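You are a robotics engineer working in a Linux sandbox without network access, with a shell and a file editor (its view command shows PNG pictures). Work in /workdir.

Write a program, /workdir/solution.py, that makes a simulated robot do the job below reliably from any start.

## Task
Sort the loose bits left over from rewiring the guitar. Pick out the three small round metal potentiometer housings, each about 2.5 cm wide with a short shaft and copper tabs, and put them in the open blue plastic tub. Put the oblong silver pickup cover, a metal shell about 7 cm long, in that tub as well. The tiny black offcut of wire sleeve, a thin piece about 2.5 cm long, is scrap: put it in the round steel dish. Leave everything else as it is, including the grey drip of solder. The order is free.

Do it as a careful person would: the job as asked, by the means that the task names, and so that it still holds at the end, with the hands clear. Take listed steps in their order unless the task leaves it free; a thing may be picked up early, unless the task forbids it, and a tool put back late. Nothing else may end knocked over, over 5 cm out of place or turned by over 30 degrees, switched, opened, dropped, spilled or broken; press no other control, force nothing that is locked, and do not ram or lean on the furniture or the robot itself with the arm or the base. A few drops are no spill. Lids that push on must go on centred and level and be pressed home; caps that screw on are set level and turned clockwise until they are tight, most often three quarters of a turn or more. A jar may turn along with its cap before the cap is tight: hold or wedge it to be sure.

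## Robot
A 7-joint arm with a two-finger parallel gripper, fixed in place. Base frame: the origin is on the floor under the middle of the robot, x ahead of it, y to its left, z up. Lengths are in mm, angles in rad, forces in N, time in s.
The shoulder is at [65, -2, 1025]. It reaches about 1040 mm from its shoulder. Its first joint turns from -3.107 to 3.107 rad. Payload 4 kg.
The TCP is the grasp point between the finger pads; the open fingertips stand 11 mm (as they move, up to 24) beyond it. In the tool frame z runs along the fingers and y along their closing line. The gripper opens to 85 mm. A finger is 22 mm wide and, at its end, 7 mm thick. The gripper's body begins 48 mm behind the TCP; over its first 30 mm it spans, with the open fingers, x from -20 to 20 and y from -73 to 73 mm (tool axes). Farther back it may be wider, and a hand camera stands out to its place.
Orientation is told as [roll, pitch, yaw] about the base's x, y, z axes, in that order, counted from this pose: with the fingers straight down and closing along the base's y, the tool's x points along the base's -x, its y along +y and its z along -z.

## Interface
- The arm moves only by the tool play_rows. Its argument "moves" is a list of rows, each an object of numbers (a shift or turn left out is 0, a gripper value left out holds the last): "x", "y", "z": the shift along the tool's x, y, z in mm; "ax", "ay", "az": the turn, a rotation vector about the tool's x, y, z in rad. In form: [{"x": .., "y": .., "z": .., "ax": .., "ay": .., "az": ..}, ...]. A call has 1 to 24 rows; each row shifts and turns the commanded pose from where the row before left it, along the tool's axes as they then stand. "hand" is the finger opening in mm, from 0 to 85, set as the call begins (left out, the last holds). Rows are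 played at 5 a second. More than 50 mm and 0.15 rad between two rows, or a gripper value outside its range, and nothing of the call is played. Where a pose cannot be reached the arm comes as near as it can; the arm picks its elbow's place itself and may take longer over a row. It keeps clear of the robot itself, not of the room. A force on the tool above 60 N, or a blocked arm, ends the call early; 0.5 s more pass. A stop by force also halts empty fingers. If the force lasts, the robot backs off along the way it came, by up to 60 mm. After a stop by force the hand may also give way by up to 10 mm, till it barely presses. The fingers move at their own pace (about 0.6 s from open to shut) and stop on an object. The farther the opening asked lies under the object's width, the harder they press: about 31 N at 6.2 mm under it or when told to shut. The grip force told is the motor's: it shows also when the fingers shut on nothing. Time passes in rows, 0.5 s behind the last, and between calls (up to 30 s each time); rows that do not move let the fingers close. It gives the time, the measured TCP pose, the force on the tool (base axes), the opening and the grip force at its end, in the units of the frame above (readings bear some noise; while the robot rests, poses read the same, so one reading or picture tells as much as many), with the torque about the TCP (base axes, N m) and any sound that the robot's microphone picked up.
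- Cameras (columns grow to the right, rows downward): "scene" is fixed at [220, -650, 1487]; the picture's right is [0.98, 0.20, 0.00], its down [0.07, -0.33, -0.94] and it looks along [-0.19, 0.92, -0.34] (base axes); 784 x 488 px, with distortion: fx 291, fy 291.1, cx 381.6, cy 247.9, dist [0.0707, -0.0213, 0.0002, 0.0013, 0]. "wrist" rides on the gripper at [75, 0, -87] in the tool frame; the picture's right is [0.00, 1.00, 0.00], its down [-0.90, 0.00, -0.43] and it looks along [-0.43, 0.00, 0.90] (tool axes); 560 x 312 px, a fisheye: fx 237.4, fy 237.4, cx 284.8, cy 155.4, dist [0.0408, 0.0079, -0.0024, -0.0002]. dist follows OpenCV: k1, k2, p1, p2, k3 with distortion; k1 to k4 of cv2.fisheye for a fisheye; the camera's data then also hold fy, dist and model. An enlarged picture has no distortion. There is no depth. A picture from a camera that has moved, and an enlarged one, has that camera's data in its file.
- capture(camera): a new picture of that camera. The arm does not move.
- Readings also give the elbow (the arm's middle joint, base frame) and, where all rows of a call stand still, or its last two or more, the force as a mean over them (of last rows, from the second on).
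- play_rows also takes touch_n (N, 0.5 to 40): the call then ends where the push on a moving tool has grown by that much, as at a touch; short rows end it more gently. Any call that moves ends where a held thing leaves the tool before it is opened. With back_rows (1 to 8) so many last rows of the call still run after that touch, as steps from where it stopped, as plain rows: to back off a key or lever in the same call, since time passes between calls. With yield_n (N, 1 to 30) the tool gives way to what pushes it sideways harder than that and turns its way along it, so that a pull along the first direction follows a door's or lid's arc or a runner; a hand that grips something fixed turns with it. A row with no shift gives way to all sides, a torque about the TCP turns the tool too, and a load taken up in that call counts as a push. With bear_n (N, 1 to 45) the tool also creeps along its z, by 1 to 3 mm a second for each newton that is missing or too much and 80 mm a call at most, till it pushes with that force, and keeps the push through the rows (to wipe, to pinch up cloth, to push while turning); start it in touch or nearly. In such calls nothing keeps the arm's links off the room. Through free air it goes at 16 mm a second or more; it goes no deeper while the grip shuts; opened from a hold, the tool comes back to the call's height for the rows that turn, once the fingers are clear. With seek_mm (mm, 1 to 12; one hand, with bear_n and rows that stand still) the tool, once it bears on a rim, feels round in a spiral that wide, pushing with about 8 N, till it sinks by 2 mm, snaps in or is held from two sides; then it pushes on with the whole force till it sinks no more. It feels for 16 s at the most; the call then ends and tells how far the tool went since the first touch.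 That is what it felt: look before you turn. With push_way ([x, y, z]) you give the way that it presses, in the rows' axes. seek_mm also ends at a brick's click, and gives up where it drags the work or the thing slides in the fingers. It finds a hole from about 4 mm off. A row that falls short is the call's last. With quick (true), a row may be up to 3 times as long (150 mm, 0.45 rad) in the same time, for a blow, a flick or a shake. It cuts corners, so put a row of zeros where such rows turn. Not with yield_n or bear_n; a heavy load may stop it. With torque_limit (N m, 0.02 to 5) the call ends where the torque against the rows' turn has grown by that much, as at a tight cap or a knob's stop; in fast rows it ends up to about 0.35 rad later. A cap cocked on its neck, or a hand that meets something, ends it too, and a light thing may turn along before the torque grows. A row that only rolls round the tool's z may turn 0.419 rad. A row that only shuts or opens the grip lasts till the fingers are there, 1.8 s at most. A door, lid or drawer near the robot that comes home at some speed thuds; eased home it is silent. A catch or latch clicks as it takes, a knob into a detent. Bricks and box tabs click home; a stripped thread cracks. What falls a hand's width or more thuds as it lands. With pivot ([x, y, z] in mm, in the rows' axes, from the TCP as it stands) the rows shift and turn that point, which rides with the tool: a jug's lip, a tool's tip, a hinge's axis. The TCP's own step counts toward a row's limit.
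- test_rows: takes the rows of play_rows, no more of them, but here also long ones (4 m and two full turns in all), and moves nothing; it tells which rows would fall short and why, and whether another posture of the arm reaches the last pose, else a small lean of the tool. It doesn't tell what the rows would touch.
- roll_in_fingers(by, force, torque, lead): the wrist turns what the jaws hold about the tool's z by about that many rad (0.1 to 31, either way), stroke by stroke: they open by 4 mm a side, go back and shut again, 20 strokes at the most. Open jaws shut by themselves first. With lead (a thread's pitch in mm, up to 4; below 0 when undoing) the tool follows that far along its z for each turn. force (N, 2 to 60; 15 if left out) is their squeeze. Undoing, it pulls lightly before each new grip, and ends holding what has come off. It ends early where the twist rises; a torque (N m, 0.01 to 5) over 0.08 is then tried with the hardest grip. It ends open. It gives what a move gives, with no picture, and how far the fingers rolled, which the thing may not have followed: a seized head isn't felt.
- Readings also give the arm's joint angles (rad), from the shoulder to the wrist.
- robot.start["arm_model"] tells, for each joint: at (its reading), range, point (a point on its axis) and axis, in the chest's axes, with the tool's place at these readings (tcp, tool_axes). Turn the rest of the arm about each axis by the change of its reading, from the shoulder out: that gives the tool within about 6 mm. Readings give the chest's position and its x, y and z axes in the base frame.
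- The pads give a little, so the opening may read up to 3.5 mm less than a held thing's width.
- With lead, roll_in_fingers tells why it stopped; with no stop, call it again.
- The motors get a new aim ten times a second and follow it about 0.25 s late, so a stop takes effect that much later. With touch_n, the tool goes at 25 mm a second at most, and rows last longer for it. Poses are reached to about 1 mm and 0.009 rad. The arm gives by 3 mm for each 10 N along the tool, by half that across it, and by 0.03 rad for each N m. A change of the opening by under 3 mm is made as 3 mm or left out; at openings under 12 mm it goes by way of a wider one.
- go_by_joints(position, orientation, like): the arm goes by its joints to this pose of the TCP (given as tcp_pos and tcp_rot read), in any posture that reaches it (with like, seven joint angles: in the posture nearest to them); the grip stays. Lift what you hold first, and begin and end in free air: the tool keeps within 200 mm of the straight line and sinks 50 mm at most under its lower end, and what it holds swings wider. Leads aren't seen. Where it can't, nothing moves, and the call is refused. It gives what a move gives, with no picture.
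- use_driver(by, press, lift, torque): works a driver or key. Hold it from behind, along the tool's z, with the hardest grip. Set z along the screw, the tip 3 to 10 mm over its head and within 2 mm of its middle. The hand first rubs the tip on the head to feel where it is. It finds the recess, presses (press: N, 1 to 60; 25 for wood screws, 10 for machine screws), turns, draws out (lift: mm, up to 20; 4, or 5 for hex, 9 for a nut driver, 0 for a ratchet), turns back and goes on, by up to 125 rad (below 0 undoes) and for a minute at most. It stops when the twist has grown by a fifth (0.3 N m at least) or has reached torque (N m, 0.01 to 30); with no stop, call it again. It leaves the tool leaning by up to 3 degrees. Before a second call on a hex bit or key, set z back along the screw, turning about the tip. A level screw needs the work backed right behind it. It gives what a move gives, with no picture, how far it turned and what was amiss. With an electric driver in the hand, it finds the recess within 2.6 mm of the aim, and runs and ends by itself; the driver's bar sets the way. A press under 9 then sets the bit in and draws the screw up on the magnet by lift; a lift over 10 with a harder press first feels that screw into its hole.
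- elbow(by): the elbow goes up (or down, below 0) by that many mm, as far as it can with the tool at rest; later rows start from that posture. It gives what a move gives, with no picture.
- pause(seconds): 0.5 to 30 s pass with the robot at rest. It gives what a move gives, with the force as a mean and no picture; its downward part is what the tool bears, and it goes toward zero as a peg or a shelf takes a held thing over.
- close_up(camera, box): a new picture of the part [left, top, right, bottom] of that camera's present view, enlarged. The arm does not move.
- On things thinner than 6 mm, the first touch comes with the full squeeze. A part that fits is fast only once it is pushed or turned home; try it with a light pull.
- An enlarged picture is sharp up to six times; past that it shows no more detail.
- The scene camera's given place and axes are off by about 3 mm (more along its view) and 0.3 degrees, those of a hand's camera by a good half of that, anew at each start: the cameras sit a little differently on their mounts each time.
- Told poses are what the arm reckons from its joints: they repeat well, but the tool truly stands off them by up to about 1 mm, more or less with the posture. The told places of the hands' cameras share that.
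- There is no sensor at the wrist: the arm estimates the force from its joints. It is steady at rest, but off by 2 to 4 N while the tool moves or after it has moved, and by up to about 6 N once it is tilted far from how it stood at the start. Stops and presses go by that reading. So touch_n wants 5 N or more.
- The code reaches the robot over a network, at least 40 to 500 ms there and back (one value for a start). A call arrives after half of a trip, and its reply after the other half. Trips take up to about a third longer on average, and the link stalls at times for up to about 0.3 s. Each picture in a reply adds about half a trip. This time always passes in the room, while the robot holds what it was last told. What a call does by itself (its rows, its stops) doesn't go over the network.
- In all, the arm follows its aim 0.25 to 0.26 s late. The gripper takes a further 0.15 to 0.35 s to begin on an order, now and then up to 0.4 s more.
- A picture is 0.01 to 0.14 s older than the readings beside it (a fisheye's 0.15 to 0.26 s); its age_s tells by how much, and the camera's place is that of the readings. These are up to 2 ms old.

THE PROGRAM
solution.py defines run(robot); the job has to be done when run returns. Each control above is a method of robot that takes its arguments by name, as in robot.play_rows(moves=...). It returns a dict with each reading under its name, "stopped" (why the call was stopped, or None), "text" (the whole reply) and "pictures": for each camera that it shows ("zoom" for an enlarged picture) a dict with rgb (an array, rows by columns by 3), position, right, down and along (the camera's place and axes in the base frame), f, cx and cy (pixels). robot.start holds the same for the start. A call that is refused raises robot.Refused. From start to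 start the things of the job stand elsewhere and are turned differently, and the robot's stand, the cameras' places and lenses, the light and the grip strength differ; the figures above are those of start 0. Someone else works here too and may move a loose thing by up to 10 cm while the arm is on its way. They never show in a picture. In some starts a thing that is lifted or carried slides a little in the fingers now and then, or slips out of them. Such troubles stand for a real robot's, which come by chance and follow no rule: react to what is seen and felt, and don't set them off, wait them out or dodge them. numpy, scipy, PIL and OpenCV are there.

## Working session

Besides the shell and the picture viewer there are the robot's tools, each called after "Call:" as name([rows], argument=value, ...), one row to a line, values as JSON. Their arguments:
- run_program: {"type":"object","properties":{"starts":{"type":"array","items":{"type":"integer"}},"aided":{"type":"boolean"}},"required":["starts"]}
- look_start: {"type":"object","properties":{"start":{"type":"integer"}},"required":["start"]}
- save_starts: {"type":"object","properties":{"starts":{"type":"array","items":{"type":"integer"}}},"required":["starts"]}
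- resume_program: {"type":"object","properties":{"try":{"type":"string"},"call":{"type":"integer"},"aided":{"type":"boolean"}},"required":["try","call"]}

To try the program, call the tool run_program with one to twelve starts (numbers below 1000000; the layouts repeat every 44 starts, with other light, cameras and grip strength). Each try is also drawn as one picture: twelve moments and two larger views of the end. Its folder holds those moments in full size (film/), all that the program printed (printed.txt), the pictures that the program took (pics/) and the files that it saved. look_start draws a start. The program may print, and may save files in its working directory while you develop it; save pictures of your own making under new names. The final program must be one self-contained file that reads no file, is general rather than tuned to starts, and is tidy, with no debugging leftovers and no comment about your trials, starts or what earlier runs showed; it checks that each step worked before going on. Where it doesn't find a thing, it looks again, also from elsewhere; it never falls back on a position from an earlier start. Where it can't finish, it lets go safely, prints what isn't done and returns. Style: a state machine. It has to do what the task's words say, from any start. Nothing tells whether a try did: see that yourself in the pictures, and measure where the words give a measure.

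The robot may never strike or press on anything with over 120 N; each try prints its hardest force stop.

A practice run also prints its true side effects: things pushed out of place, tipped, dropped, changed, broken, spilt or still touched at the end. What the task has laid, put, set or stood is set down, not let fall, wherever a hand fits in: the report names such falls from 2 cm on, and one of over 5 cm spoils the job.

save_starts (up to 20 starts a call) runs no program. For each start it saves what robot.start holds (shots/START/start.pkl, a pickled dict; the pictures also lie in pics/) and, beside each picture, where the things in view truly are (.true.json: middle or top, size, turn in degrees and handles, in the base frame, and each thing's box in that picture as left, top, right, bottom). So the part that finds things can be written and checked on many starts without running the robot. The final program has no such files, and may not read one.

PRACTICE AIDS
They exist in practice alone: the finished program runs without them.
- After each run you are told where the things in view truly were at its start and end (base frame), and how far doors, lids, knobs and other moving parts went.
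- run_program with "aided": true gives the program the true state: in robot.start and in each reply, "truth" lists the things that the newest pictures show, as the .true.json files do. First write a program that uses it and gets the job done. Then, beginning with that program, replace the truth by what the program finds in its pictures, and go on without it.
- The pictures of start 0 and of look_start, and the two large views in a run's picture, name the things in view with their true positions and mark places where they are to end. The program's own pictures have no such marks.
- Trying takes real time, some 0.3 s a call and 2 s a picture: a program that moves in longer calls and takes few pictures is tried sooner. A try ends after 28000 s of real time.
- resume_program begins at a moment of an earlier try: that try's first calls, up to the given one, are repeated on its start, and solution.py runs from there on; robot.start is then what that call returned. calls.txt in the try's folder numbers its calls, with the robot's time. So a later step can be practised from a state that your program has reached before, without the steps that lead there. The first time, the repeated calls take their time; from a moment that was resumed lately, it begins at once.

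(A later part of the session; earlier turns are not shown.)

View /workdir/m1.png

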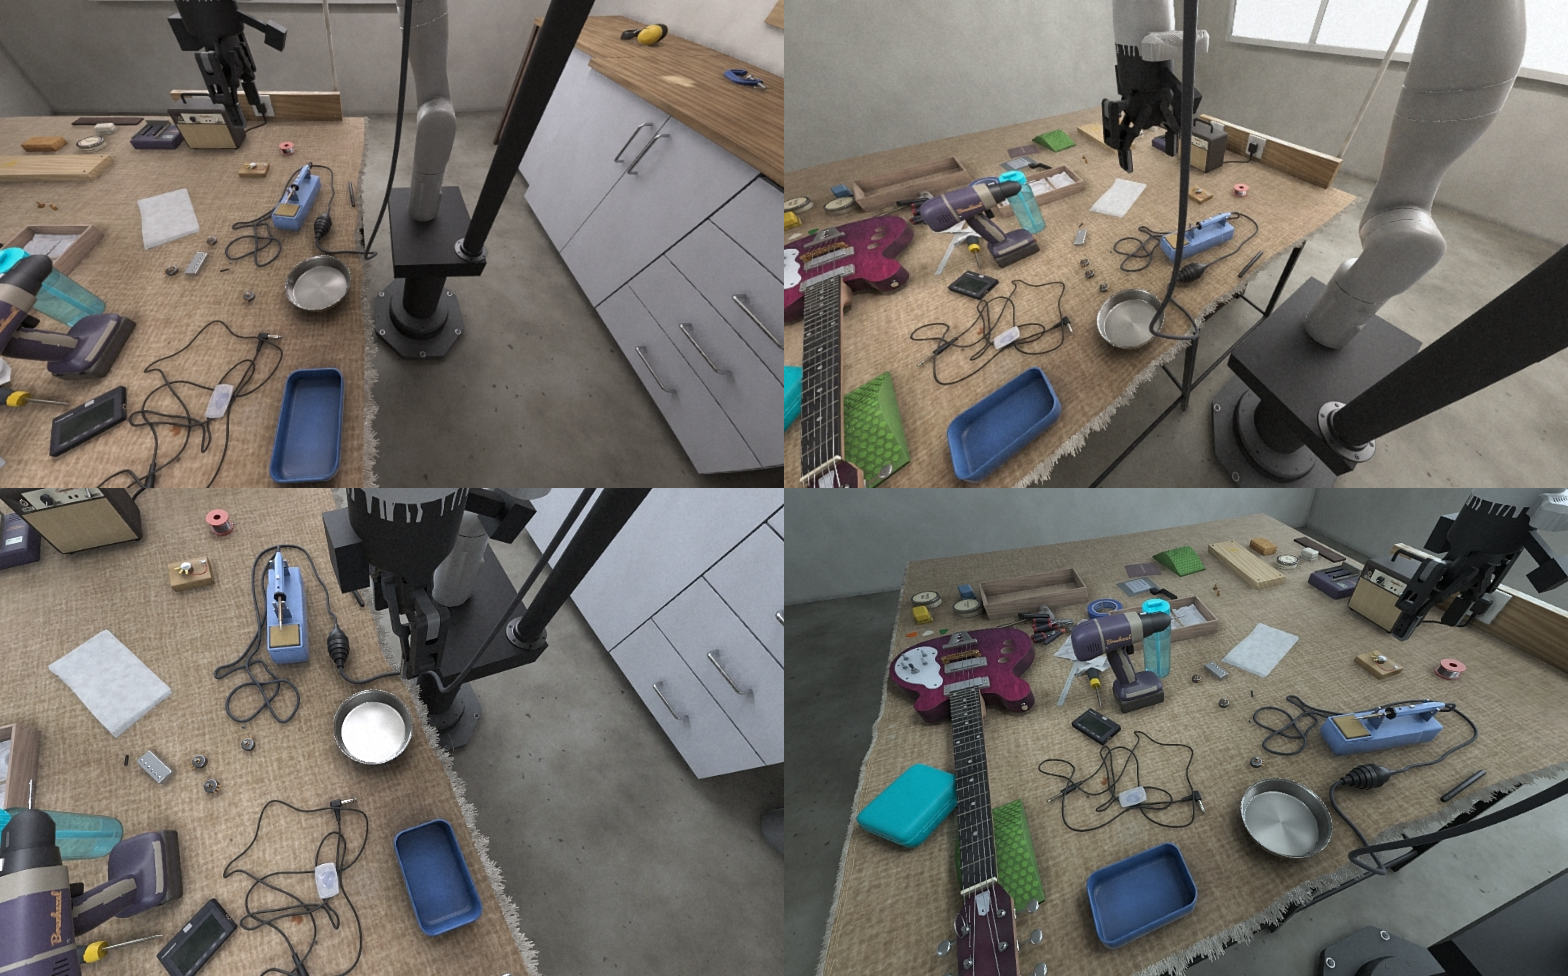

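View /workdir/m2.png

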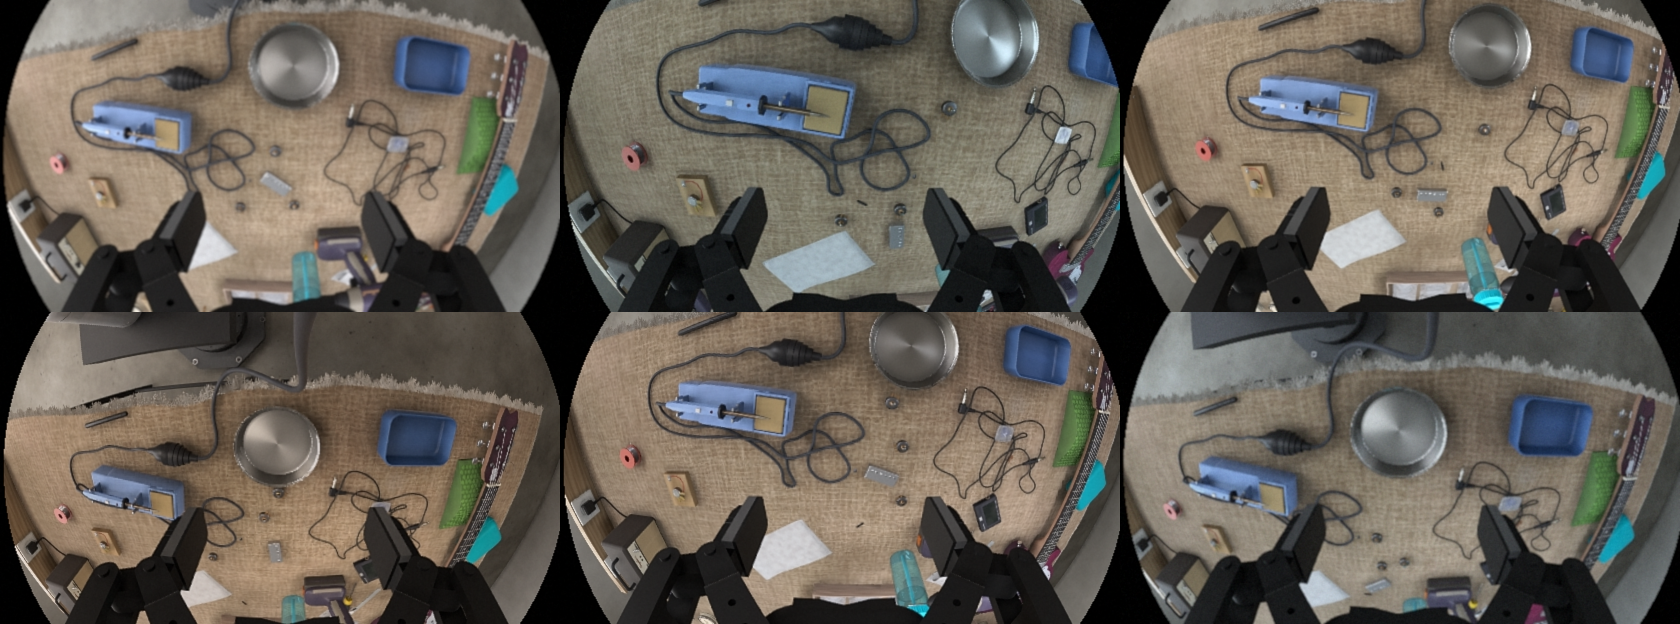

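```bash
cd /workdir; cat > tab.py <<'E'
import json,glob,pickle,sys
import numpy as np
import cv2
names={}
im=np.full((900,1000,3),255,np.uint8)
def P(x,y): return (int(500-(y-0)*1.2), int(800-(x)*1.2))
for s in range(44):
    try: d=pickle.load(open(f'shots/{s}/start.pkl','rb'))
    except: continue
    th={}
    for c in ['scene','wrist']:
        for t in json.load(open(f'shots/{s}/pics/000_{c}.true.json'))['things']:
            if 'peg' in t['name']: continue
            th[(t['name'],tuple(t['centre']))]=t
    dish=[t for t in th.values() if t['name']=='steel parts dish']
    tub=[t for t in th.values() if t['name']=='parts tub']
    o=np.array(dish[0]['centre'])
    print(s,[round(v) for v in d['tcp_pos']],'dish',o,'tub',tub[0]['centre'] if tub else None, ' '.join(f"{t['name'].split()[-1]}({t['centre'][0]-o[0]:.0f},{t['centre'][1]-o[1]:.0f})" for t in th.values() if t['name'] in('spare pot','pickup cover','sleeve offcut') or 'solder d' in t['name'] or 'drip' in t['name']))
    for t in th.values():
        names.setdefault(t['name'],[]).append((np.array(t['centre'])-[o[0],o[1],0],t.get('size')))
for n,v in names.items():
    a=np.array([x[0] for x in v]);print(n,len(v),a.min(0),a.max(0),set(map(str,[x[1] for x in v])))
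E
python3 tab.py
```

```text
0 [251, 410, 1054] dish [400. 250. 781.] tub [380.0, 520.0, 782.0] pot(331,4) pot(287,-52) pot(247,20) cover(390,-45)
1 [396, 233, 1119] dish [350. 250. 781.] tub [330.0, 520.0, 782.0] pot(306,7) pot(170,-34) pot(314,-119) cover(247,-34) offcut(295,-216)
2 [460, 138, 1023] dish [350. 350. 781.] tub [330.0, 620.0, 782.0] pot(312,-110) pot(118,-51) pot(337,-220) cover(379,-109)
3 [199, 415, 1051] dish [350. 350. 781.] tub [330.0, 620.0, 782.0] pot(180,10) pot(195,-55) pot(349,-100) cover(429,-95)
4 [434, 153, 1122] dish [350. 300. 781.] tub [330.0, 570.0, 782.0] pot(373,-68) pot(165,14) pot(315,-167) cover(321,-87)
5 [281, 313, 1097] dish [350. 300. 781.] tub [330.0, 570.0, 782.0] pot(306,-171) pot(108,1) pot(172,-31) cover(278,-9) offcut(523,-113)
6 [453, 135, 1101] dish [350. 250. 781.] tub [330.0, 520.0, 782.0] pot(315,11) pot(104,-28) pot(188,-1) cover(251,-38) offcut(384,-78)
7 [257, 357, 1079] dish [350. 300. 781.] tub [330.0, 570.0, 782.0] pot(347,21) pot(108,-1) pot(297,-45) cover(388,-75)
8 [438, -8, 1064] dish [350. 300. 781.] tub [330.0, 570.0, 782.0] pot(317,-166) pot(104,-44) pot(357,-115) cover(379,-62)
9 [393, 245, 1126] dish [350. 350. 781.] tub [330.0, 620.0, 782.0] pot(202,2) pot(135,-4) pot(250,-8) cover(355,-50)
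10 [317, 308, 1061] dish [350. 300. 781.] tub [330.0, 570.0, 782.0] pot(316,10) pot(331,-44) pot(240,-50) cover(407,-58) offcut(460,-91)
11 [409, 174, 1099] dish [350. 350. 781.] tub [330.0, 620.0, 782.0] pot(180,10) pot(105,-55) pot(301,-124) cover(397,-95)
12 [459, -34, 1093] dish [350. 300. 781.] tub [330.0, 570.0, 782.0] pot(156,-2) pot(150,-46) pot(335,-57) cover(269,-16)
13 [484, 135, 1064] dish [400. 350. 781.] tub [380.0, 620.0, 782.0] pot(134,-37) pot(318,-63) pot(429,-43) cover(437,-105)
14 [455, 63, 1080] dish [350. 300. 781.] tub [330.0, 570.0, 782.0] pot(309,-177) pot(291,-12) pot(349,-40) cover(432,-55)
15 [415, -167, 1095] dish [400. 250. 781.] tub [380.0, 520.0, 782.0] pot(375,-107) pot(360,-43) pot(136,23) cover(312,-110)
16 [395, 184, 1052] dish [350. 250. 781.] tub [330.0, 520.0, 782.0] pot(393,-40) pot(314,-25) pot(315,-80) cover(487,-71)
17 [420, 187, 1106] dish [350. 250. 781.] tub [330.0, 520.0, 782.0] pot(340,-71) pot(312,-24) pot(159,-6) cover(250,0)
18 [510, 6, 1059] dish [350. 300. 781.] tub [330.0, 570.0, 782.0] pot(122,7) pot(283,-49) pot(167,-30) cover(407,-54)
19 [196, 321, 1101] dish [350. 250. 781.] tub [330.0, 520.0, 782.0] pot(242,17) pot(322,-50) pot(216,-27) cover(139,-14)
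20 [296, 374, 1021] dish [400. 300. 781.] tub [380.0, 570.0, 782.0] pot(404,-22) pot(290,4) pot(308,-135) cover(217,-18)
21 [442, 125, 1029] dish [350. 350. 781.] tub [330.0, 620.0, 782.0] pot(180,10) pot(386,-4) pot(391,-68) cover(330,-172)
22 [429, 164, 1089] dish [400. 300. 781.] tub [380.0, 570.0, 782.0] pot(308,18) pot(238,-10) pot(304,-228) cover(341,-91)
23 [426, 14, 1069] dish [400. 250. 781.] tub [380.0, 520.0, 782.0] pot(149,21) pot(302,-83) pot(301,10) cover(387,-90)
24 [438, -140, 1074] dish [400. 250. 781.] tub [380.0, 520.0, 782.0] pot(306,-108) pot(230,-54) pot(268,2) cover(408,-17) offcut(301,-193)
25 [480, -72, 1051] dish [350. 300. 781.] tub [330.0, 570.0, 782.0] pot(366,-10) pot(376,-82) pot(125,13) cover(296,-25) offcut(152,-26)
26 [459, 252, 1028] dish [400. 300. 781.] tub [380.0, 570.0, 782.0] pot(145,-60) pot(103,0) pot(403,-34) cover(221,-48)
27 [450, -93, 1034] dish [350. 350. 781.] tub [330.0, 620.0, 782.0] pot(155,-5) pot(228,-15) pot(363,-21) cover(287,-2)
28 [460, 11, 1068] dish [350. 300. 781.] tub [330.0, 570.0, 782.0] pot(131,6) pot(351,-92) pot(298,-80) cover(382,-17)
30 [388, 246, 1122] dish [350. 350. 781.] tub [330.0, 620.0, 782.0] pot(331,-98) pot(295,10) pot(109,13) cover(378,-2)
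31 [312, 337, 1050] dish [350. 300. 781.] tub [330.0, 570.0, 782.0] pot(215,-52) pot(175,-8) pot(340,5) cover(401,-95)
32 [282, 363, 1102] dish [350. 250. 781.] tub [330.0, 520.0, 782.0] pot(197,-2) pot(286,-32) pot(306,-144) cover(361,-65)
33 [416, 244, 1090] dish [350. 350. 781.] tub [330.0, 620.0, 782.0] pot(356,16) pot(107,-52) pot(419,-37) cover(336,-134)
spare pot 99 [ 103. -228.  770.] [429.  23. 770.] {'[24.0, 23.0, 21.0]'}
parts tub 33 [-20. 270. 782.] [-20. 270. 782.] {'[150.0, 100.0, 45.0]'}
pickup cover 33 [ 139. -172.  767.] [487.   0. 767.] {'[66.0, 29.0, 14.0]'}
steel parts dish 33 [  0.   0. 781.] [  0.   0. 781.] {'[150.0, 146.0, 42.0]'}
angled jack plug 22 [ 93. 126. 766.] [ 93. 126. 766.] {'[37.0, 12.0, 52.0]'}
small pick bag 9 [153. 228. 769.] [153. 228. 769.] {'[37.0, 52.0, 4.0]'}
sleeve offcut 6 [ 152. -216.  762.] [523. -26. 762.] {'[22.0, 4.0, 4.0]'}
extension socket 30 [  17. -185.  783.] [  18. -185.  783.] {'[47.0, 47.0, 66.0]'}
dry tip sponge 29 [ 114. -239.  811.] [ 114. -238.  811.] {'[58.0, 50.0, 10.0]'}
soldering iron plug 30 [  10. -230.  783.] [  10. -229.  783.] {'[38.0, 38.0, 56.0]'}
drill chuck 10 [418.  66. 958.] [418.  67. 958.] {'None'}
drill clutch ring 5 [418.  99. 958.] [418.  99. 958.] {'None'}
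extension lead 8 [-183.    2. 1494.] [-155.   12. 1496.] {'None'}
soldering iron switch 10 [  92. -353.  846.] [  92. -353.  846.] {'None'}
soldering iron 24 [  96. -328.  835.] [  97. -328.  835.] {'[26.0, 26.0, 200.0]'}
soldering stand 24 [  99. -314.  804.] [  99. -314.  804.] {'[80.0, 225.0, 88.0]'}
soldering iron cord 23 [ 147. -302.  767.] [ 147. -302.  767.] {'None'}
marker pen cap 21 [ -66. -331.  767.] [ -66. -331.  767.] {'[11.0, 13.0, 52.0]'}
marker pen 15 [ -60. -377.  766.] [ -60. -377.  766.] {'[12.0, 12.0, 114.0]'}
wiring jig 7 [ 290. -510.  777.] [ 290. -510.  777.] {'[90.0, 70.0, 34.0]'}
guitar lead 4 [197. 233. 764.] [197. 233. 764.] {'None'}
solder reel 2 [ 193. -648.  773.] [ 193. -647.  773.] {'[68.0, 59.0, 26.0]'}
drill trigger 1 [417. 133. 911.] [417. 133. 911.] {'None'}
```

```bash
cd /workdir; cat > solution.py <<'E'
import numpy as np
from scipy.spatial.transform import Rotation as Rot
R0=np.diag([-1.,1,-1])
def rot(rpy): return Rot.from_euler('xyz',rpy).as_matrix()@R0
class A:
    def __init__(s,robot): s.r=robot; s.st=robot.start
    def goto(s,p,rpy=(0,0,0),step=45,**kw):
        p0=np.array(s.st['tcp_pos']);Ra=rot(s.st['tcp_rot']);Rb=rot(rpy)
        rv=Rot.from_matrix(Ra.T@Rb).as_rotvec();d=np.array(p)-p0
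        n=int(max(1,np.ceil(np.linalg.norm(d)/step),np.ceil(np.linalg.norm(rv)/0.14)))
        rows=[];R=Ra
        for i in range(n):
            t=R.T@d/n;rows.append(dict(zip(['x','y','z','ax','ay','az'],map(float,[*t,*(rv/n)]))));R=R@Rot.from_rotvec(rv/n).as_matrix()
        s.st=s.r.play_rows(moves=rows,**kw)
        print('goto',p,rpy,'->',s.st['text'],list(s.st['pictures']))
def run(robot):
    a=A(robot)
    a.goto([520,170,1050])
    r=robot.capture(camera='wrist');print(r['text'],r.keys())
    r=robot.close_up(camera='wrist',box=[150,20,420,200]);print(r['text'],{k:(v if k!='rgb' else v.shape) for k,v in r['pictures']['zoom'].items()})
    a.goto([620,150,900])
    r=robot.close_up(camera='wrist',box=[150,20,420,200]);print(r['text'])
    r=robot.close_up(camera='wrist',box=[200,100,370,270]);print(r['text'])
    a.goto([597,216,850],hand=50)
    r=robot.close_up(camera='wrist',box=[200,100,370,270]);print(r['text'])
    r=robot.close_up(camera='scene',box=[500,150,700,350]);print(r['text'])
    a.goto([600,100,1000])
    print(robot.test_rows(moves=[{'x':-300}]))
E
```

```text
(no output)
```

Call:
run_program(starts=[1], aided=true)

```text
start 1: the program ran to its end; ended at 10 s after 11 calls; force stops 0; side effects: none; picture: runs/003_start1/film.png
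truly, at the start (base frame, mm): spare pot middle [656.0, 257.0, 770.0], turned -85.0 degrees; parts tub middle [330.0, 520.0, 782.0], turned -90.0 degrees; spare pot middle [520.0, 216.0, 770.0], turned -7.0 degrees; spare pot middle [664.0, 131.0, 770.0], turned 87.0 degrees; pickup cover middle [597.0, 216.0, 767.0], turned 51.0 degrees; sleeve offcut middle [645.0, 34.0, 762.0], turned -12.0 degrees; steel parts dish middle [350.0, 250.0, 781.0], turned 180.0 degrees; extension socket middle [368.0, 65.0, 783.0], turned -10.0 degrees; angled jack plug middle [443.0, 376.0, 766.0], turned 85.0 degrees; dry tip sponge middle [464.0, 11.0, 811.0], turned 169.0 degrees; soldering iron plug middle [360.0, 20.0, 783.0], turned -10.0 degrees; drill chuck middle [768.0, 317.0, 958.0], turned to 0.0 degrees (shut 0.0, open 360.0); drill clutch ring middle [768.0, 349.0, 958.0], turned to 0.0 degrees (shut 0.0, open 180.0); extension lead middle [195.0, 255.0, 1494.0]; soldering iron switch middle [442.0, -103.0, 846.0], slid to 0.0 (shut 0.0, open 8.0); small pick bag middle [503.0, 478.0, 769.0], turned 175.0 degrees
truly, at the end (base frame, mm): spare pot middle [656.0, 257.0, 770.0], turned -85.0 degrees; parts tub middle [330.0, 520.0, 782.0], turned -90.0 degrees; spare pot middle [520.0, 216.0, 770.0], turned -7.0 degrees; spare pot middle [664.0, 131.0, 770.0], turned 87.0 degrees; pickup cover middle [597.0, 216.0, 767.0], turned 51.0 degrees; sleeve offcut middle [645.0, 34.0, 762.0], turned -12.0 degrees; steel parts dish middle [350.0, 250.0, 781.0], turned 180.0 degrees; dry tip sponge middle [464.0, 11.0, 811.0], turned 169.0 degrees; drill chuck middle [768.0, 317.0, 958.0], turned to 0.0 degrees (shut 0.0, open 360.0); soldering iron cord middle [497.0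, -52.0, 767.0]; soldering iron switch middle [442.0, -103.0, 846.0], slid to 0.0 (shut 0.0, open 8.0); drill clutch ring middle [768.0, 349.0, 958.0], turned to 0.0 degrees (shut 0.0, open 180.0); soldering iron middle [446.0, -78.0, 835.0], turned -11.0 degrees; soldering stand middle [449.0, -64.0, 804.0], turned 169.0 degrees; bottle cap middle [852.0, 289.0, 864.0], turned 180.0 degrees; extension socket middle [368.0, 65.0, 783.0], turned -10.0 degrees
truly, parts that move: drill chuck turns from 0 (shut) to 360 (open) degrees: 0 at the start, 0 to 0 on the way, 0 at the end; drill clutch ring turns from 0 (shut) to 180 (open) degrees: 0 at the start, 0 to 0 on the way, 0 at the end; soldering iron switch slides from 0 (shut) to 8 (open) mm: 0 at the start, 0 to 0 on the way, 0 at the end; drill trigger slides from 0 (shut) to 7 (open) mm: -0 at the start, -0 to -0 on the way, -0 at the end; drill battery release latch turns from 0 (shut) to 12 (open) degrees: -0 at the start, -0 to -0 on the way, -0 at the end
ruth': [{'name': 'spare pot', 'centre': [656.0, 257.0, 770.0], 'size': [24.0, 23.0, 21.0], 'yaw': -85.0, 'tilt': 0, 'foot_top_z': [760.0, 781.0]}, {'name': 'parts tub', 'centre': [330.0, 520.0, 782.0], 'size': [150.0, 100.0, 45.0], 'yaw': -90.0, 'tilt': 0, 'foot_top_z': [760.0, 805.0]}, {'name': 'spare pot', 'centre': [520.0, 216.0, 770.0], 'size': [24.0, 23.0, 21.0], 'yaw': -7.0, 'tilt': 0, 'foot_top_z': [760.0, 781.0]}, {'name': 'spare pot', 'centre': [664.0, 131.0, 770.0], 'size': [24.0, 23.0, 21.0], 'yaw': 87.0, 'tilt': 0, 'foot_top_z': [760.0, 781.0]}, {'name': 'pickup cover', 'centre': [597.0, 216.0, 767.0], 'size': [66.0, 29.0, 14.0], 'yaw': 51.0, 'tilt': 0, 'foot_top_z': [760.0, 774.0]}, {'name': 'sleeve offcut', 'centre': [645.0, 34.0, 762.0], 'size':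 [22.0, 4.0, 4.0], 'yaw': -12.0, 'tilt': 0, 'foot_top_z': [760.0, 764.0]}, {'name': 'steel parts dish', 'centre': [350.0, 250.0, 781.0], 'size': [150.0, 146.0, 42.0], 'yaw': 180.0, 'tilt': 0, 'foot_top_z': [760.0, 802.0]}, {'name': 'dry tip sponge', 'centre': [464.0, 11.0, 811.0], 'size': [58.0, 50.0, 10.0], 'yaw': 169.0, 'tilt': 0, 'foot_top_z': [806.0, 816.0]}, {'name': 'drill chuck', 'centre': [768.0, 317.0, 958.0], 'moves': 'turns', 'axis': [0.02, -1.0, 0.0], 'pivot': [768.0, 359.0, 958.0], 'now': 0.0, 'shut_open': [0.0, 360.0]}, {'name': 'soldering iron cord', 'centre': [497.0, -52.0, 767.0], 'corners': [[455.0, -291.0, 763.0], [617.0, 118.0, 763.0], [507.0, 171.0, 763.0], [366.0, -252.0, 763.0]], 'top_z': 836.0}, {'name': 'soldering iron switch', 'centre': [442.0, -103.0, 846.0], 'handles': [[442.0, -103.0, 848.0]], 'moves': 'slides', 'axis': [0.19, 0.98, 0.0], 'now': 0.0, 'shut_open': [0.0, 8.0]}, {'name': 'drill clutch ring', 'centre': [768.0, 349.0, 958.0], 'handles': [[768.0, 348.0, 958.0]], 'moves': 'turns', 'axis': [0.02, -1.0, 0.0], 'pivot': [768.0, 359.0, 958.0], 'now': 0.0, 'shut_open': [0.0, 180.0]}, {'name': 'soldering iron', 'centre': [446.0, -78.0, 835.0], 'size': [26.0, 26.0, 200.0], 'yaw': -11.0, 'tilt': 90, 'foot_top_z': [822.0, 849.0]}, {'name': 'soldering stand', 'centre': [449.0, -64.0, 804.0], 'size': [80.0, 225.0, 88.0], 'yaw': 169.0, 'tilt': 0, 'foot_top_z': [760.0, 848.0]}, {'name': 'bottle cap', 'centre': [852.0, 289.0, 864.0], 'size': [62.0, 62.0, 192.0], 'yaw': 180.0, 'tilt': 0, 'foot_top_z': [768.0, 960.0]}, {'name': 'extension socket', 'centre': [368.0, 65.0, 783.0], 'size': [47.0, 47.0, 66.0], 'yaw': -10.0, 'tilt': 90, 'foot_top_z': [760.0, 807.0]}], 'pictures': {}}
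```

```bash
cd /workdir; ls -R runs/003_start1 | head -60; cut -c1-600 runs/003_start1/printed.txt | head -60; cat runs/003_start1/calls.txt
```

```text
runs/003_start1:
calls.txt
film
film.png
pics
printed.txt
solution.py

runs/003_start1/film:
00_0s.png
01_0s.png
02_0s.png
03_7s.png
04_7s.png
05_7s.png
06_7s.png
07_7s.png
08_7s.png
09_10s.png
10_10s.png
11_10s.png

runs/003_start1/pics:
000_scene.json
000_scene.png
000_wrist.json
000_wrist.png
002_wrist.json
002_wrist.png
003_zoom.json
003_zoom.png
005_zoom.json
005_zoom.png
006_zoom.json
006_zoom.png
009_zoom.json
009_zoom.png
010_zoom.json
010_zoom.png
goto [520, 170, 1050] (0, 0, 0) -> clock: 2.2
tcp_pos: [519.1, 170.4, 1050.7]
tcp_rot: [0.0, 0.0, -0.002]
wrist_force: [0.4, 0.2, -0.8]
moment: [0.01, 0.09, -0.19]
finger_gap: 85.3
gripper_force: 0.1
joint angles: [0.239, 0.449, -0.187, 1.272, 0.082, 1.428, 2.721]
elbow: [237.9, 37.8, 1404.0]
joints allow a turn about the tool's z of: [6.283, -0.349]
chest position: [-0.0, 0.0, 1024.8]
chest axes: [[1.0, 0.0, 0.0], [0.0, 1.0, 0.0], [0.0, 0.0, 1.0]] []
taken dict_keys(['stopped', 'text', 'taken', 'truth', 'pictures'])
1.68 times; it has an f, cx and cy of its own {'position': array([ 445.7,  170.3, 1137.8]), 'right': array([ 0.0017,  1.    , -0.0015]), 'down': array([ 9.030e-01, -9.000e-04,  4.297e-01]), 'along': array([ 0.4297, -0.002 , -0.903 ]), 'f': 397.8, 'cx': 279.3, 'cy': 378.4, 'age_s': 0.215, 'rgb': (560, 560, 3)}
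goto [620, 150, 900] (0, 0, 0) -> clock: 4.4
tcp_pos: [620.5, 150.4, 900.2]
tcp_rot: [0.0, 0.002, -0.002]
wrist_force: [0.0, -1.4, 0.9]
moment: [0.14, 0.06, -0.08]
finger_gap: 85.3
gripper_force: 0.1
joint angles: [0.185, 0.77, -0.147, 1.196, 0.11, 1.185, 2.806]
elbow: [347.8, 48.8, 1328.1]
joints allow a turn about the tool's z of: [6.283, -0.698]
chest position: [-0.0, 0.0, 1024.8]
chest axes: [[1.0, 0.0, 0.0], [0.0, 1.0, 0.0], [0.0, 0.0, 1.0]] []
1.68 times; it has an f, cx and cy of its own
2.94 times; it has an f, cx and cy of its own
goto [597, 216, 850] (0, 0, 0) -> clock: 7.3
tcp_pos: [596.7, 216.0, 850.0]
tcp_rot: [0.0, -0.002, 0.002]
wrist_force: [1.0, -0.6, 0.2]
moment: [0.15, 0.28, -0.17]
finger_gap: 50.0
gripper_force: 0.1
joint angles: [0.302, 0.82, -0.152, 1.272, 0.127, 1.058, 2.676]
elbow: [355.0, 85.9, 1312.8]
joints allow a turn about the tool's z of: [6.283, -0.873]
chest position: [-0.0, 0.0, 1024.8]
chest axes: [[1.0, 0.0, 0.0], [0.0, 1.0, 0.0], [0.0, 0.0, 1.0]] []
2.94 times; it has an f, cx and cy of its own
2.47 times; it has an f, cx and cy of its own
goto [600, 100, 1000] (0, 0, 0) -> clock: 9.6
tcp_pos: [600.5, 99.4, 1000.5]
tcp_rot: [0.004, -0.002, 0.004]
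wrist_force: [1.1, 0.6, 0.7]
moment: [-0.01, 0.32, -0.26]
finger_gap: 50.0
gripper_force: 0.0
joint angles: [0.091, 0.616, -0.169, 1.152, 0.096, 1.377, 2.897]
elbow: [301.9, 16.0, 1368.9]
joints allow a turn about the tool's z of: [6.283, -0.175]
chest position: [-0.0, 0.0, 1024.8]
chest axes: [[1.0, 0.0, 0.0], [0.0, 1.0, 0.0], [0.0, 0.0, 1.0]] []
{'stopped': None, 'text': 'would fall short: row 1 (row 1: joint 4 at its end (1 is at the shoulder); short by 170.0 mm and 0.0 rad; no clear posture reaches the last pose from here)', 'would fall short': 'row 1 (row 1: joint 4 at its end (1 is at the shoulder); short by 170.0 mm and 0.0 rad; no clear posture reaches the last pose from here)', 'truth': [{'name': 'spare pot', 'centre': [656.0, 257.0, 770.0], 'size': [24.0, 23.0, 21.0], 'yaw': -85.0, 'tilt': 0, 'foot_top_z': [760.0, 781.0]}, {'name': 'parts tub', 'centre': [330.0, 520.0, 782.0], 'size': [150.0, 100.0, 45.0], 'yaw': -90.0, 'tilt'
1 2.2 s play_rows
2 2.4 s capture
3 2.6 s close_up
4 4.4 s play_rows
5 4.6 s close_up
6 4.9 s close_up
7 7.3 s play_rows
8 7.5 s close_up
9 7.8 s close_up
10 9.6 s play_rows
11 9.7 s test_rows
```

View /workdir/runs/003_start1/film.png

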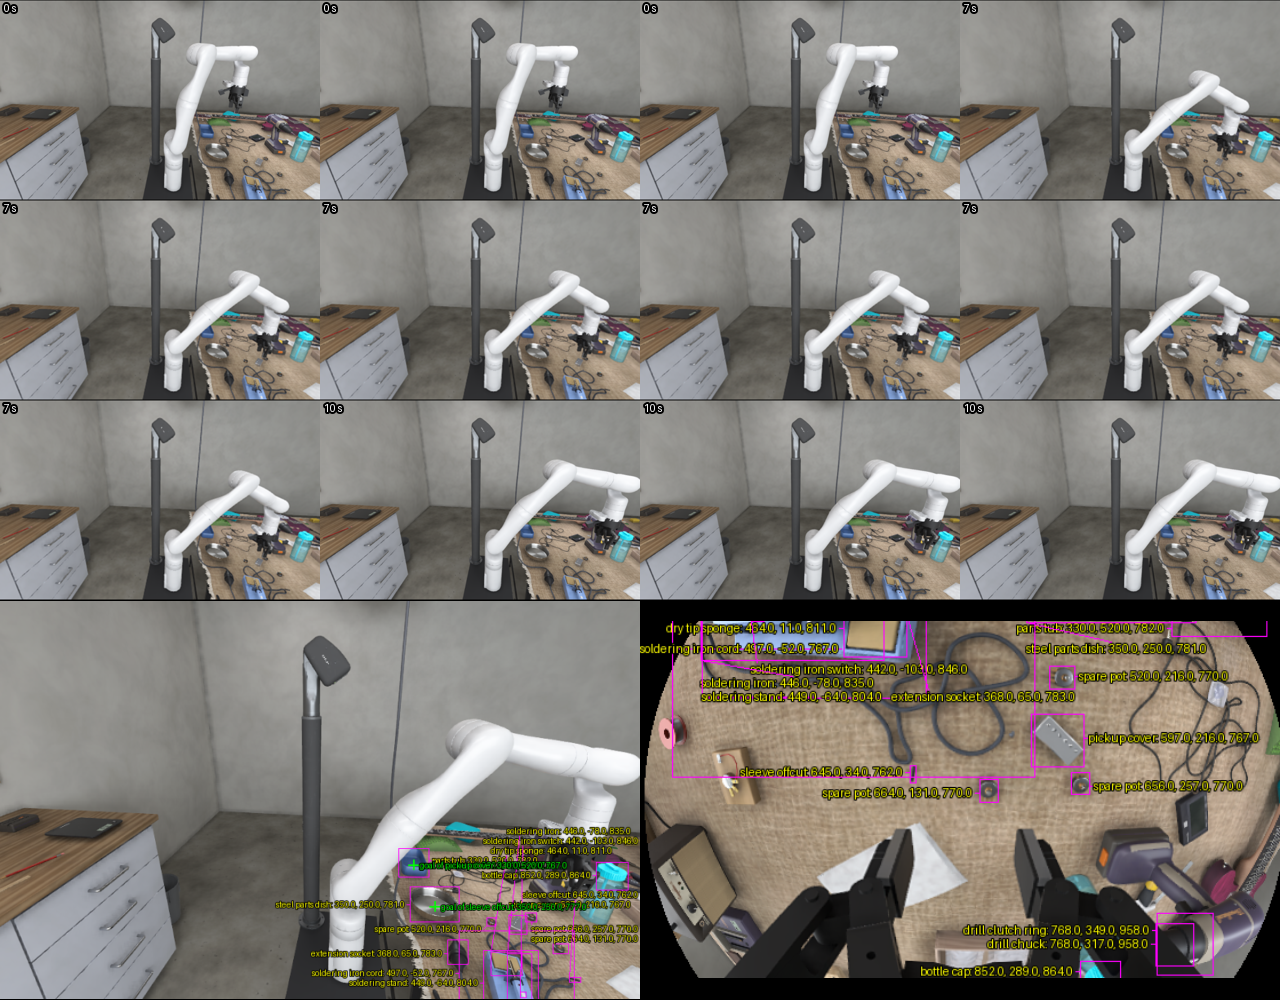

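```bash
cd /workdir; python3 -c "
import cv2,numpy as np
ims=[cv2.imread(f'runs/003_start1/pics/{s}.png') for s in ['003_zoom','005_zoom','006_zoom','009_zoom','010_zoom','002_wrist']]
print([i.shape for i in ims])
ims=[cv2.resize(i,(560,int(560*i.shape[0]/i.shape[1]))) for i in ims]
ims=[np.pad(i,((0,560-i.shape[0]),(0,0),(0,0))) for i in ims]
cv2.imwrite('m1.png',np.vstack([np.hstack(ims[:3]),np.hstack(ims[3:])]))
"; cat runs/003_start1/pics/00[356]_zoom.json
```

```text
[(560, 560, 3), (560, 560, 3), (560, 560, 3), (560, 560, 3), (488, 784, 3), (312, 560, 3)]
{"position": [445.7, 170.3, 1137.8], "right": [0.0017, 1.0, -0.0015], "down": [0.903, -0.0009, 0.4297], "along": [0.4297, -0.002, -0.903], "f": 397.8, "cx": 279.3, "cy": 378.4, "age_s": 0.215}{"position": [547.8, 150.0, 986.9], "right": [0.0019, 1.0, -0.0014], "down": [0.9033, -0.0011, 0.4289], "along": [0.4289, -0.0021, -0.9033], "f": 397.8, "cx": 279.3, "cy": 378.4, "age_s": 0.217}{"position": [547.6, 150.0, 986.7], "right": [0.002, 1.0, -0.0014], "down": [0.9032, -0.0012, 0.4291], "along": [0.4291, -0.0022, -0.9032], "f": 699.1, "cx": 279.1, "cy": 177.1, "age_s": 0.221}
```

View /workdir/m1.png

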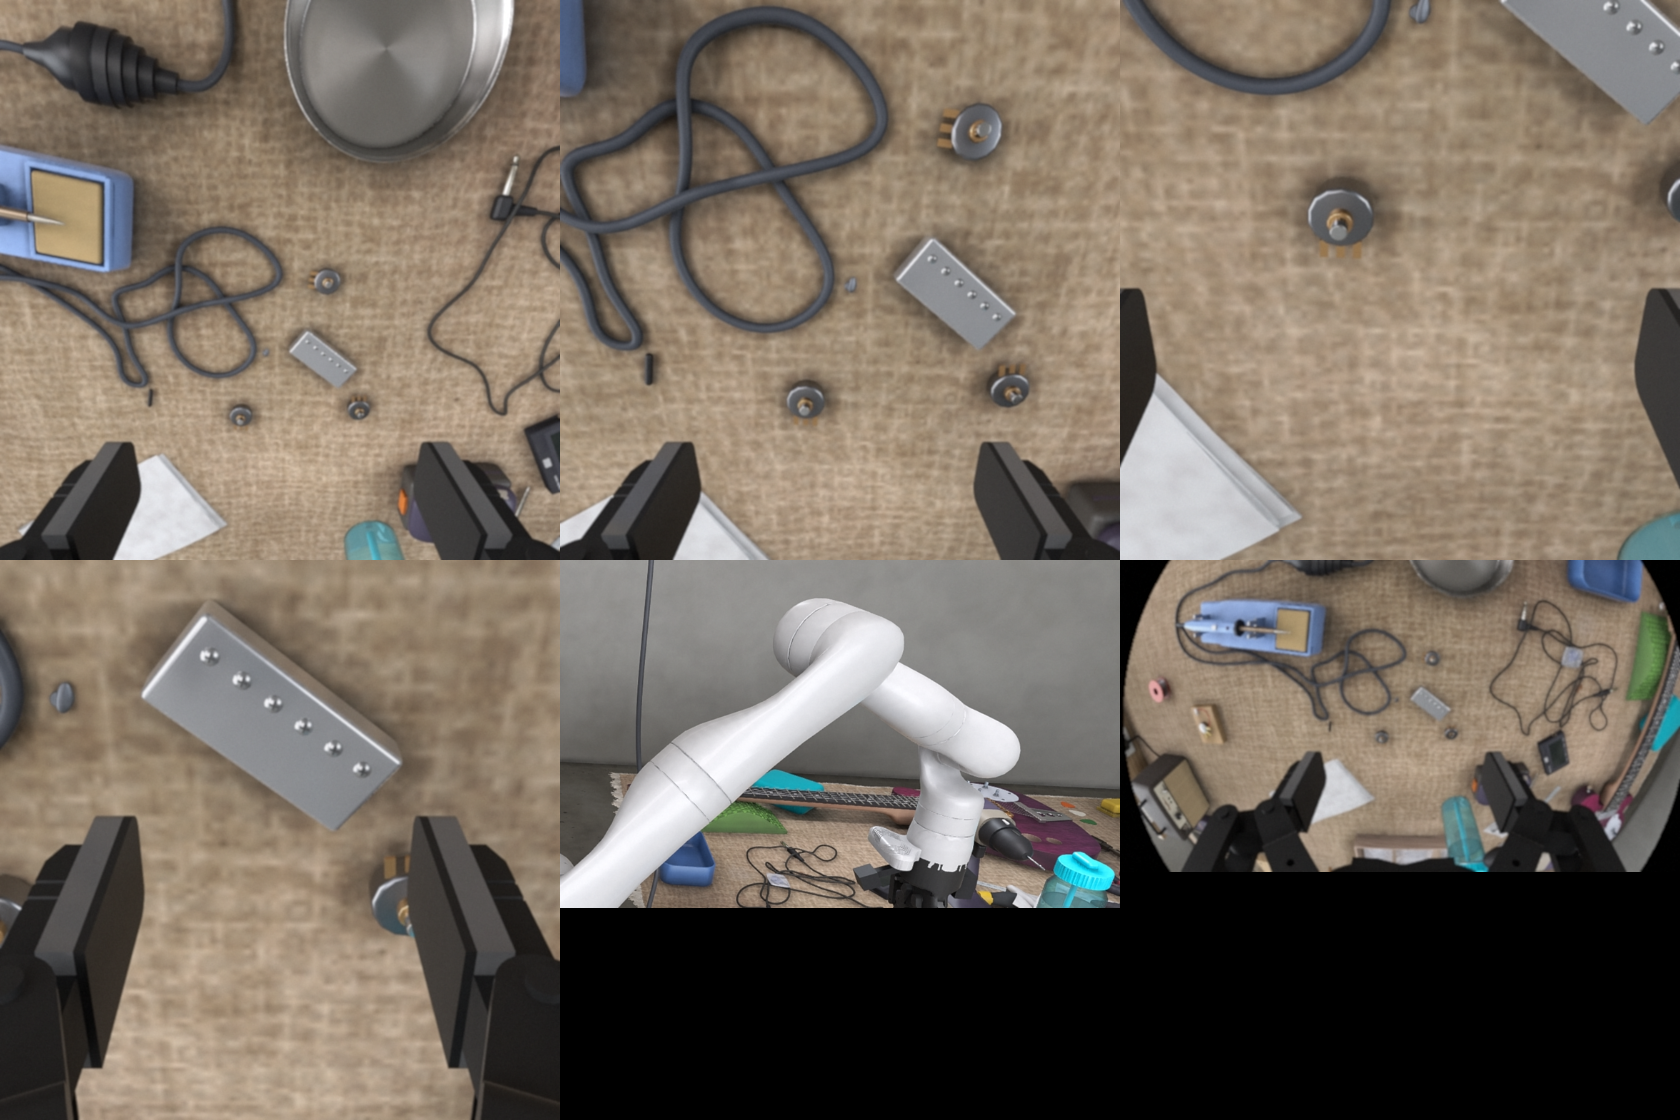

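```bash
cd /workdir; cat > probe_lib.py <<'E'
import numpy as np, cv2, pickle
from scipy.spatial.transform import Rotation as Rot
R0=np.diag([-1.,1,-1])
def rot(rpy): return Rot.from_euler('xyz',rpy).as_matrix()@R0
def proj(pic,P):
    d=np.asarray(P,float)-pic['position']
    x,y,z=d@pic['right'],d@pic['down'],d@pic['along']
    if pic.get('model')=='fisheye':
        r=np.hypot(x,y);th=np.arctan2(r,z);k=pic['dist'];t2=th*th
        s=th*(1+t2*(k[0]+t2*(k[1]+t2*(k[2]+t2*k[3]))))/np.maximum(r,1e-9);u,v=x*s,y*s
    else:
        u,v=x/z,y/z
        if pic.get('model')=='radial':
            k=pic['dist'];r2=u*u+v*v;g=1+k[0]*r2+k[1]*r2*r2
            u,v=u*g+2*k[2]*u*v+k[3]*(r2+2*u*u),v*g+k[2]*(r2+2*v*v)+2*k[3]*u*v
    return np.stack([pic['cx']+pic['f']*u,pic['cy']+pic.get('fy',pic['f'])*v],-1)
class A:
    def __init__(s,robot): s.r=robot; s.st=robot.start
    def show(s,tag):
        t=s.st;print(tag,'t',t['clock'],t['tcp_pos'],t['tcp_rot'],'F',t['wrist_force'],'gap',t['finger_gap'],t['gripper_force'],'q',t['joint angles'],'el',t['elbow'],t['stopped'])
    def goto(s,p,rpy=(0,0,0),step=45,**kw):
        p0=np.array(s.st['tcp_pos']);Ra=rot(s.st['tcp_rot']);Rb=rot(rpy)
        rv=Rot.from_matrix(Ra.T@Rb).as_rotvec();d=np.array(p)-p0
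        n=int(max(1,np.ceil(np.linalg.norm(d)/step),np.ceil(np.linalg.norm(rv)/0.14)))
        rows=[];R=Ra
        for i in range(n):
            t=R.T@d/n;rows.append(dict(zip(['x','y','z','ax','ay','az'],map(float,[*t,*(rv/n)]))));R=R@Rot.from_rotvec(rv/n).as_matrix()
        s.st=s.r.play_rows(moves=rows,**kw)
        s.show(f'goto {np.round(p,1)} {np.round(rpy,2)}')
    def hand(s,w,n=4):
        s.st=s.r.play_rows(moves=[{}]*n,hand=w);s.show(f'hand {w}')
E
cat probe_lib.py > solution.py; cat >> solution.py <<'E'
def run(robot):
    a=A(robot);sc=robot.start['pictures']['scene'];out=[]
    def shot(c,h,tag):
        u,v=proj(sc,np.array(a.st['tcp_pos'])+[0,0,c])
        z=robot.close_up(camera='scene',box=[int(u-h*1.6),int(v-h),int(u+h*1.6),int(v+h)])['pictures']['zoom']
        out.append((tag,z,a.st['tcp_pos'],a.st['tcp_rot'],a.st['finger_gap']))
    P=[300,-200,1290];az=np.arctan2(450,250)
    a.goto([400,0,1200],(0,0,-0.5))
    a.goto(P,(0,0,az-np.pi))
    shot(120,120,'front85');shot(30,50,'f85')
    for w in (45,30,12,0):
        a.hand(w);shot(30,50,f'f{w}')
    a.goto(P,(0,0,az-1.5*np.pi))
    shot(120,120,'side');shot(30,50,'s0')
    pickle.dump(out,open('hand.pkl','wb'))
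    a.goto(P,(0,0,-2))
    a.goto([450,100,1000],(0,0,-0.5))
    for by in (-40,-40):
        a.st=robot.elbow(by=by);a.show('elbow');
    print(a.st['text'])
    a.goto([600,200,1000],(0,0,-0.5))
    a.goto([450,400,1000],(0,0,-0.5))
    a.goto([330,620,1000],(0,0,-0.5))
    a.goto([330,620,850],(0,0,-0.5))
    a.goto([330,620,1000],(0,0,-0.5))
    a.goto([600,200,1000],(0,0,-0.5))
E
```

```text
(no output)
```

Call:
run_program(starts=[2])

```text
start 2: the program ran to its end; ended at 38 s after 25 calls; force stops 0; side effects: none; picture: runs/004_start2/film.png
truly, at the start (base frame, mm): spare pot middle [662.0, 240.0, 770.0], turned 87.0 degrees; parts tub middle [330.0, 620.0, 782.0], turned -90.0 degrees; spare pot middle [468.0, 299.0, 770.0], turned 68.0 degrees; spare pot middle [687.0, 130.0, 770.0], turned -116.0 degrees; pickup cover middle [729.0, 241.0, 767.0], turned 7.0 degrees; steel parts dish middle [350.0, 350.0, 781.0], turned 180.0 degrees; dry tip sponge middle [464.0, 111.0, 811.0], turned 169.0 degrees; soldering iron switch middle [442.0, -3.0, 846.0], slid to 0.0 (shut 0.0, open 8.0); soldering iron middle [447.0, 22.0, 835.0], turned -11.0 degrees; extension socket middle [368.0, 165.0, 783.0], turned -10.0 degrees; soldering iron plug middle [360.0, 120.0, 783.0], turned -10.0 degrees; soldering stand middle [449.0, 36.0, 804.0], turned 169.0 degrees; soldering iron cord middle [497.0, 48.0, 767.0]; marker pen cap middle [284.0, 19.0, 767.0], turned -172.0 degrees; marker pen middle [290.0, -27.0, 766.0], turned -172.0 degrees; angled jack plug middle [443.0, 476.0, 766.0], turned 85.0 degrees
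truly, at the end (base frame, mm): spare pot middle [662.0, 240.0, 770.0], turned 87.0 degrees; parts tub middle [324.0, 533.0, 782.0], turned -90.0 degrees; spare pot middle [468.0, 299.0, 770.0], turned 68.0 degrees; spare pot middle [687.0, 130.0, 770.0], turned -116.0 degrees; pickup cover middle [729.0, 241.0, 767.0], turned 7.0 degrees; sleeve offcut middle [648.0, 168.0, 762.0], turned 58.0 degrees; steel parts dish middle [350.0, 350.0, 781.0], turned 180.0 degrees; dry tip sponge middle [464.0, 111.0, 811.0], turned 169.0 degrees; drill chuck middle [768.0, 417.0, 958.0], turned to 0.0 degrees (shut 0.0, open 360.0); soldering iron cord middle [497.0, 48.0, 767.0]; soldering iron switch middle [442.0, -3.0, 846.0], slid to 0.0 (shut 0.0, open 8.0); drill clutch ring middle [768.0, 449.0, 958.0], turned to 0.0 degrees (shut 0.0, open 180.0); soldering iron middle [447.0, 22.0, 835.0], turned -11.0 degrees; soldering stand middle [449.0, 36.0, 804.0], turned 169.0 degrees; extension socket middle [368.0, 165.0, 783.0], turned -10.0 degrees; bottle cap middle [852.0, 389.0, 864.0], turned 180.0 degrees
truly, parts that move: soldering iron switch slides from 0 (shut) to 8 (open) mm: 0 at the start, 0 to 0 on the way, 0 at the end; drill chuck turns from 0 (shut) to 360 (open) degrees: 0 at the start, 0 to 0 on the way, 0 at the end; drill clutch ring turns from 0 (shut) to 180 (open) degrees: 0 at the start, 0 to 0 on the way, 0 at the end; drill trigger slides from 0 (shut) to 7 (open) mm: -0 at the start, -0 to -0 on the way, -0 at the end; parts box lid turns from 0 (shut) to 170 (open) degrees: -0 at the start, -0 to -0 on the way, -0 at the end
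81.6] [0.009, 0.006, -2.667] F [1.0, 0.3, -0.8] gap 0.0 23.0 q [-0.661, 0.07, 0.005, 1.018, -0.002, 2.046, 1.141] el [79.9, -22.1, 1445.1] None
goto [ 300 -200 1290] [ 0  0 -2] t 16.2 [302.8, -193.9, 1282.9] [0.012, 0.002, -2.405] F [0.6, -0.2, 0.1] gap 0.0 22.2 q [-0.677, 0.07, 0.0, 1.011, 0.0, 2.047, 1.414] el [79.9, -23.0, 1445.0] None
goto [ 450  100 1000] [ 0.   0.  -0.5] t 20.3 [448.3, 99.0, 999.8] [-0.005, -0.002, -0.499] F [-0.4, 0.4, 0.5] gap 0.0 21.9 q [-0.127, 0.311, -0.499, 1.686, 0.162, 1.189, 2.231] el [184.2, -21.9, 1425.9] None
elbow t 22.4 [448.4, 98.9, 999.7] [-0.005, -0.002, -0.499] F [0.0, -0.5, -0.5] gap 0.0 22.1 q [-0.538, 0.532, -1.208, 1.674, 0.518, 1.304, 1.873] el [233.9, -115.0, 1390.0] None
elbow t 23.8 [448.3, 99.0, 999.7] [-0.003, 0.0, -0.499] F [0.0, 0.5, -0.1] gap 0.0 22.4 q [-0.593, 0.702, -1.466, 1.672, 0.707, 1.429, 1.679] el [275.0, -157.9, 1350.0] None
clock: 23.8
tcp_pos: [448.3, 99.0, 999.7]
tcp_rot: [-0.003, 0.0, -0.499]
wrist_force: [0.0, 0.5, -0.1]
moment: [-0.07, 0.07, 0.16]
finger_gap: 0.0
gripper_force: 22.4
joint angles: [-0.593, 0.702, -1.466, 1.672, 0.707, 1.429, 1.679]
elbow: [275.0, -157.9, 1350.0]
chest position: [-0.1, 0.1, 1024.7]
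chest axes: [[1.0, 0.0, 0.0], [0.0, 1.0, 0.0], [0.0, 0.0, 1.0]]
goto [ 600  200 1000] [ 0.   0.  -0.5] t 25.4 [599.4, 200.6, 998.6] [-0.007, 0.003, -0.499] F [0.1, 1.3, -1.3] gap 0.0 22.6 q [-0.07, 0.941, -1.208, 0.993, 0.857, 1.66, 1.808] el [395.1, -33.0, 1277.9] None
goto [ 450  400 1000] [ 0.   0.  -0.5] t 27.9 [450.0, 399.7, 1001.2] [0.007, 0.002, -0.499] F [0.5, -0.1, 1.0] gap 0.0 22.5 q [0.325, 0.89, -1.197, 1.093, 0.81, 1.602, 1.346] el [369.2, 94.0, 1294.0] None
goto [ 330  620 1000] [ 0.   0.  -0.5] t 30.2 [329.5, 620.1, 998.7] [0.002, -0.002, -0.498] F [0.1, 1.8, 0.3] gap 0.0 22.4 q [1.112, 1.154, -0.984, 0.147, 0.941, 1.904, 1.403] el [237.1, 339.1, 1199.9] None
goto [330 620 850] [ 0.   0.  -0.5] t 32.5 [330.0, 620.6, 850.5] [0.002, -0.002, -0.499] F [0.6, 0.3, -1.0] gap 0.0 22.8 q [0.913, 1.227, -1.025, 0.693, 0.939, 1.517, 1.152] el [308.0, 306.9, 1172.0] None
goto [ 330  620 1000] [ 0.   0.  -0.5] t 34.1 [330.8, 620.8, 1000.1] [0.0, 0.0, -0.498] F [0.3, 0.6, -0.6] gap 0.0 23.0 q [1.14, 1.169, -0.946, 0.066, 0.923, 1.932, 1.445] el [227.8, 347.0, 1193.9] None
goto [ 600  200 1000] [ 0.   0.  -0.5] t 37.5 [598.7, 198.5, 1000.4] [0.002, 0.005, -0.504] F [0.5, 0.4, 0.1] gap 0.0 22.4 q [-0.084, 0.937, -1.22, 1.005, 0.857, 1.655, 1.801] el [393.0, -38.0, 1279.0] None
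```

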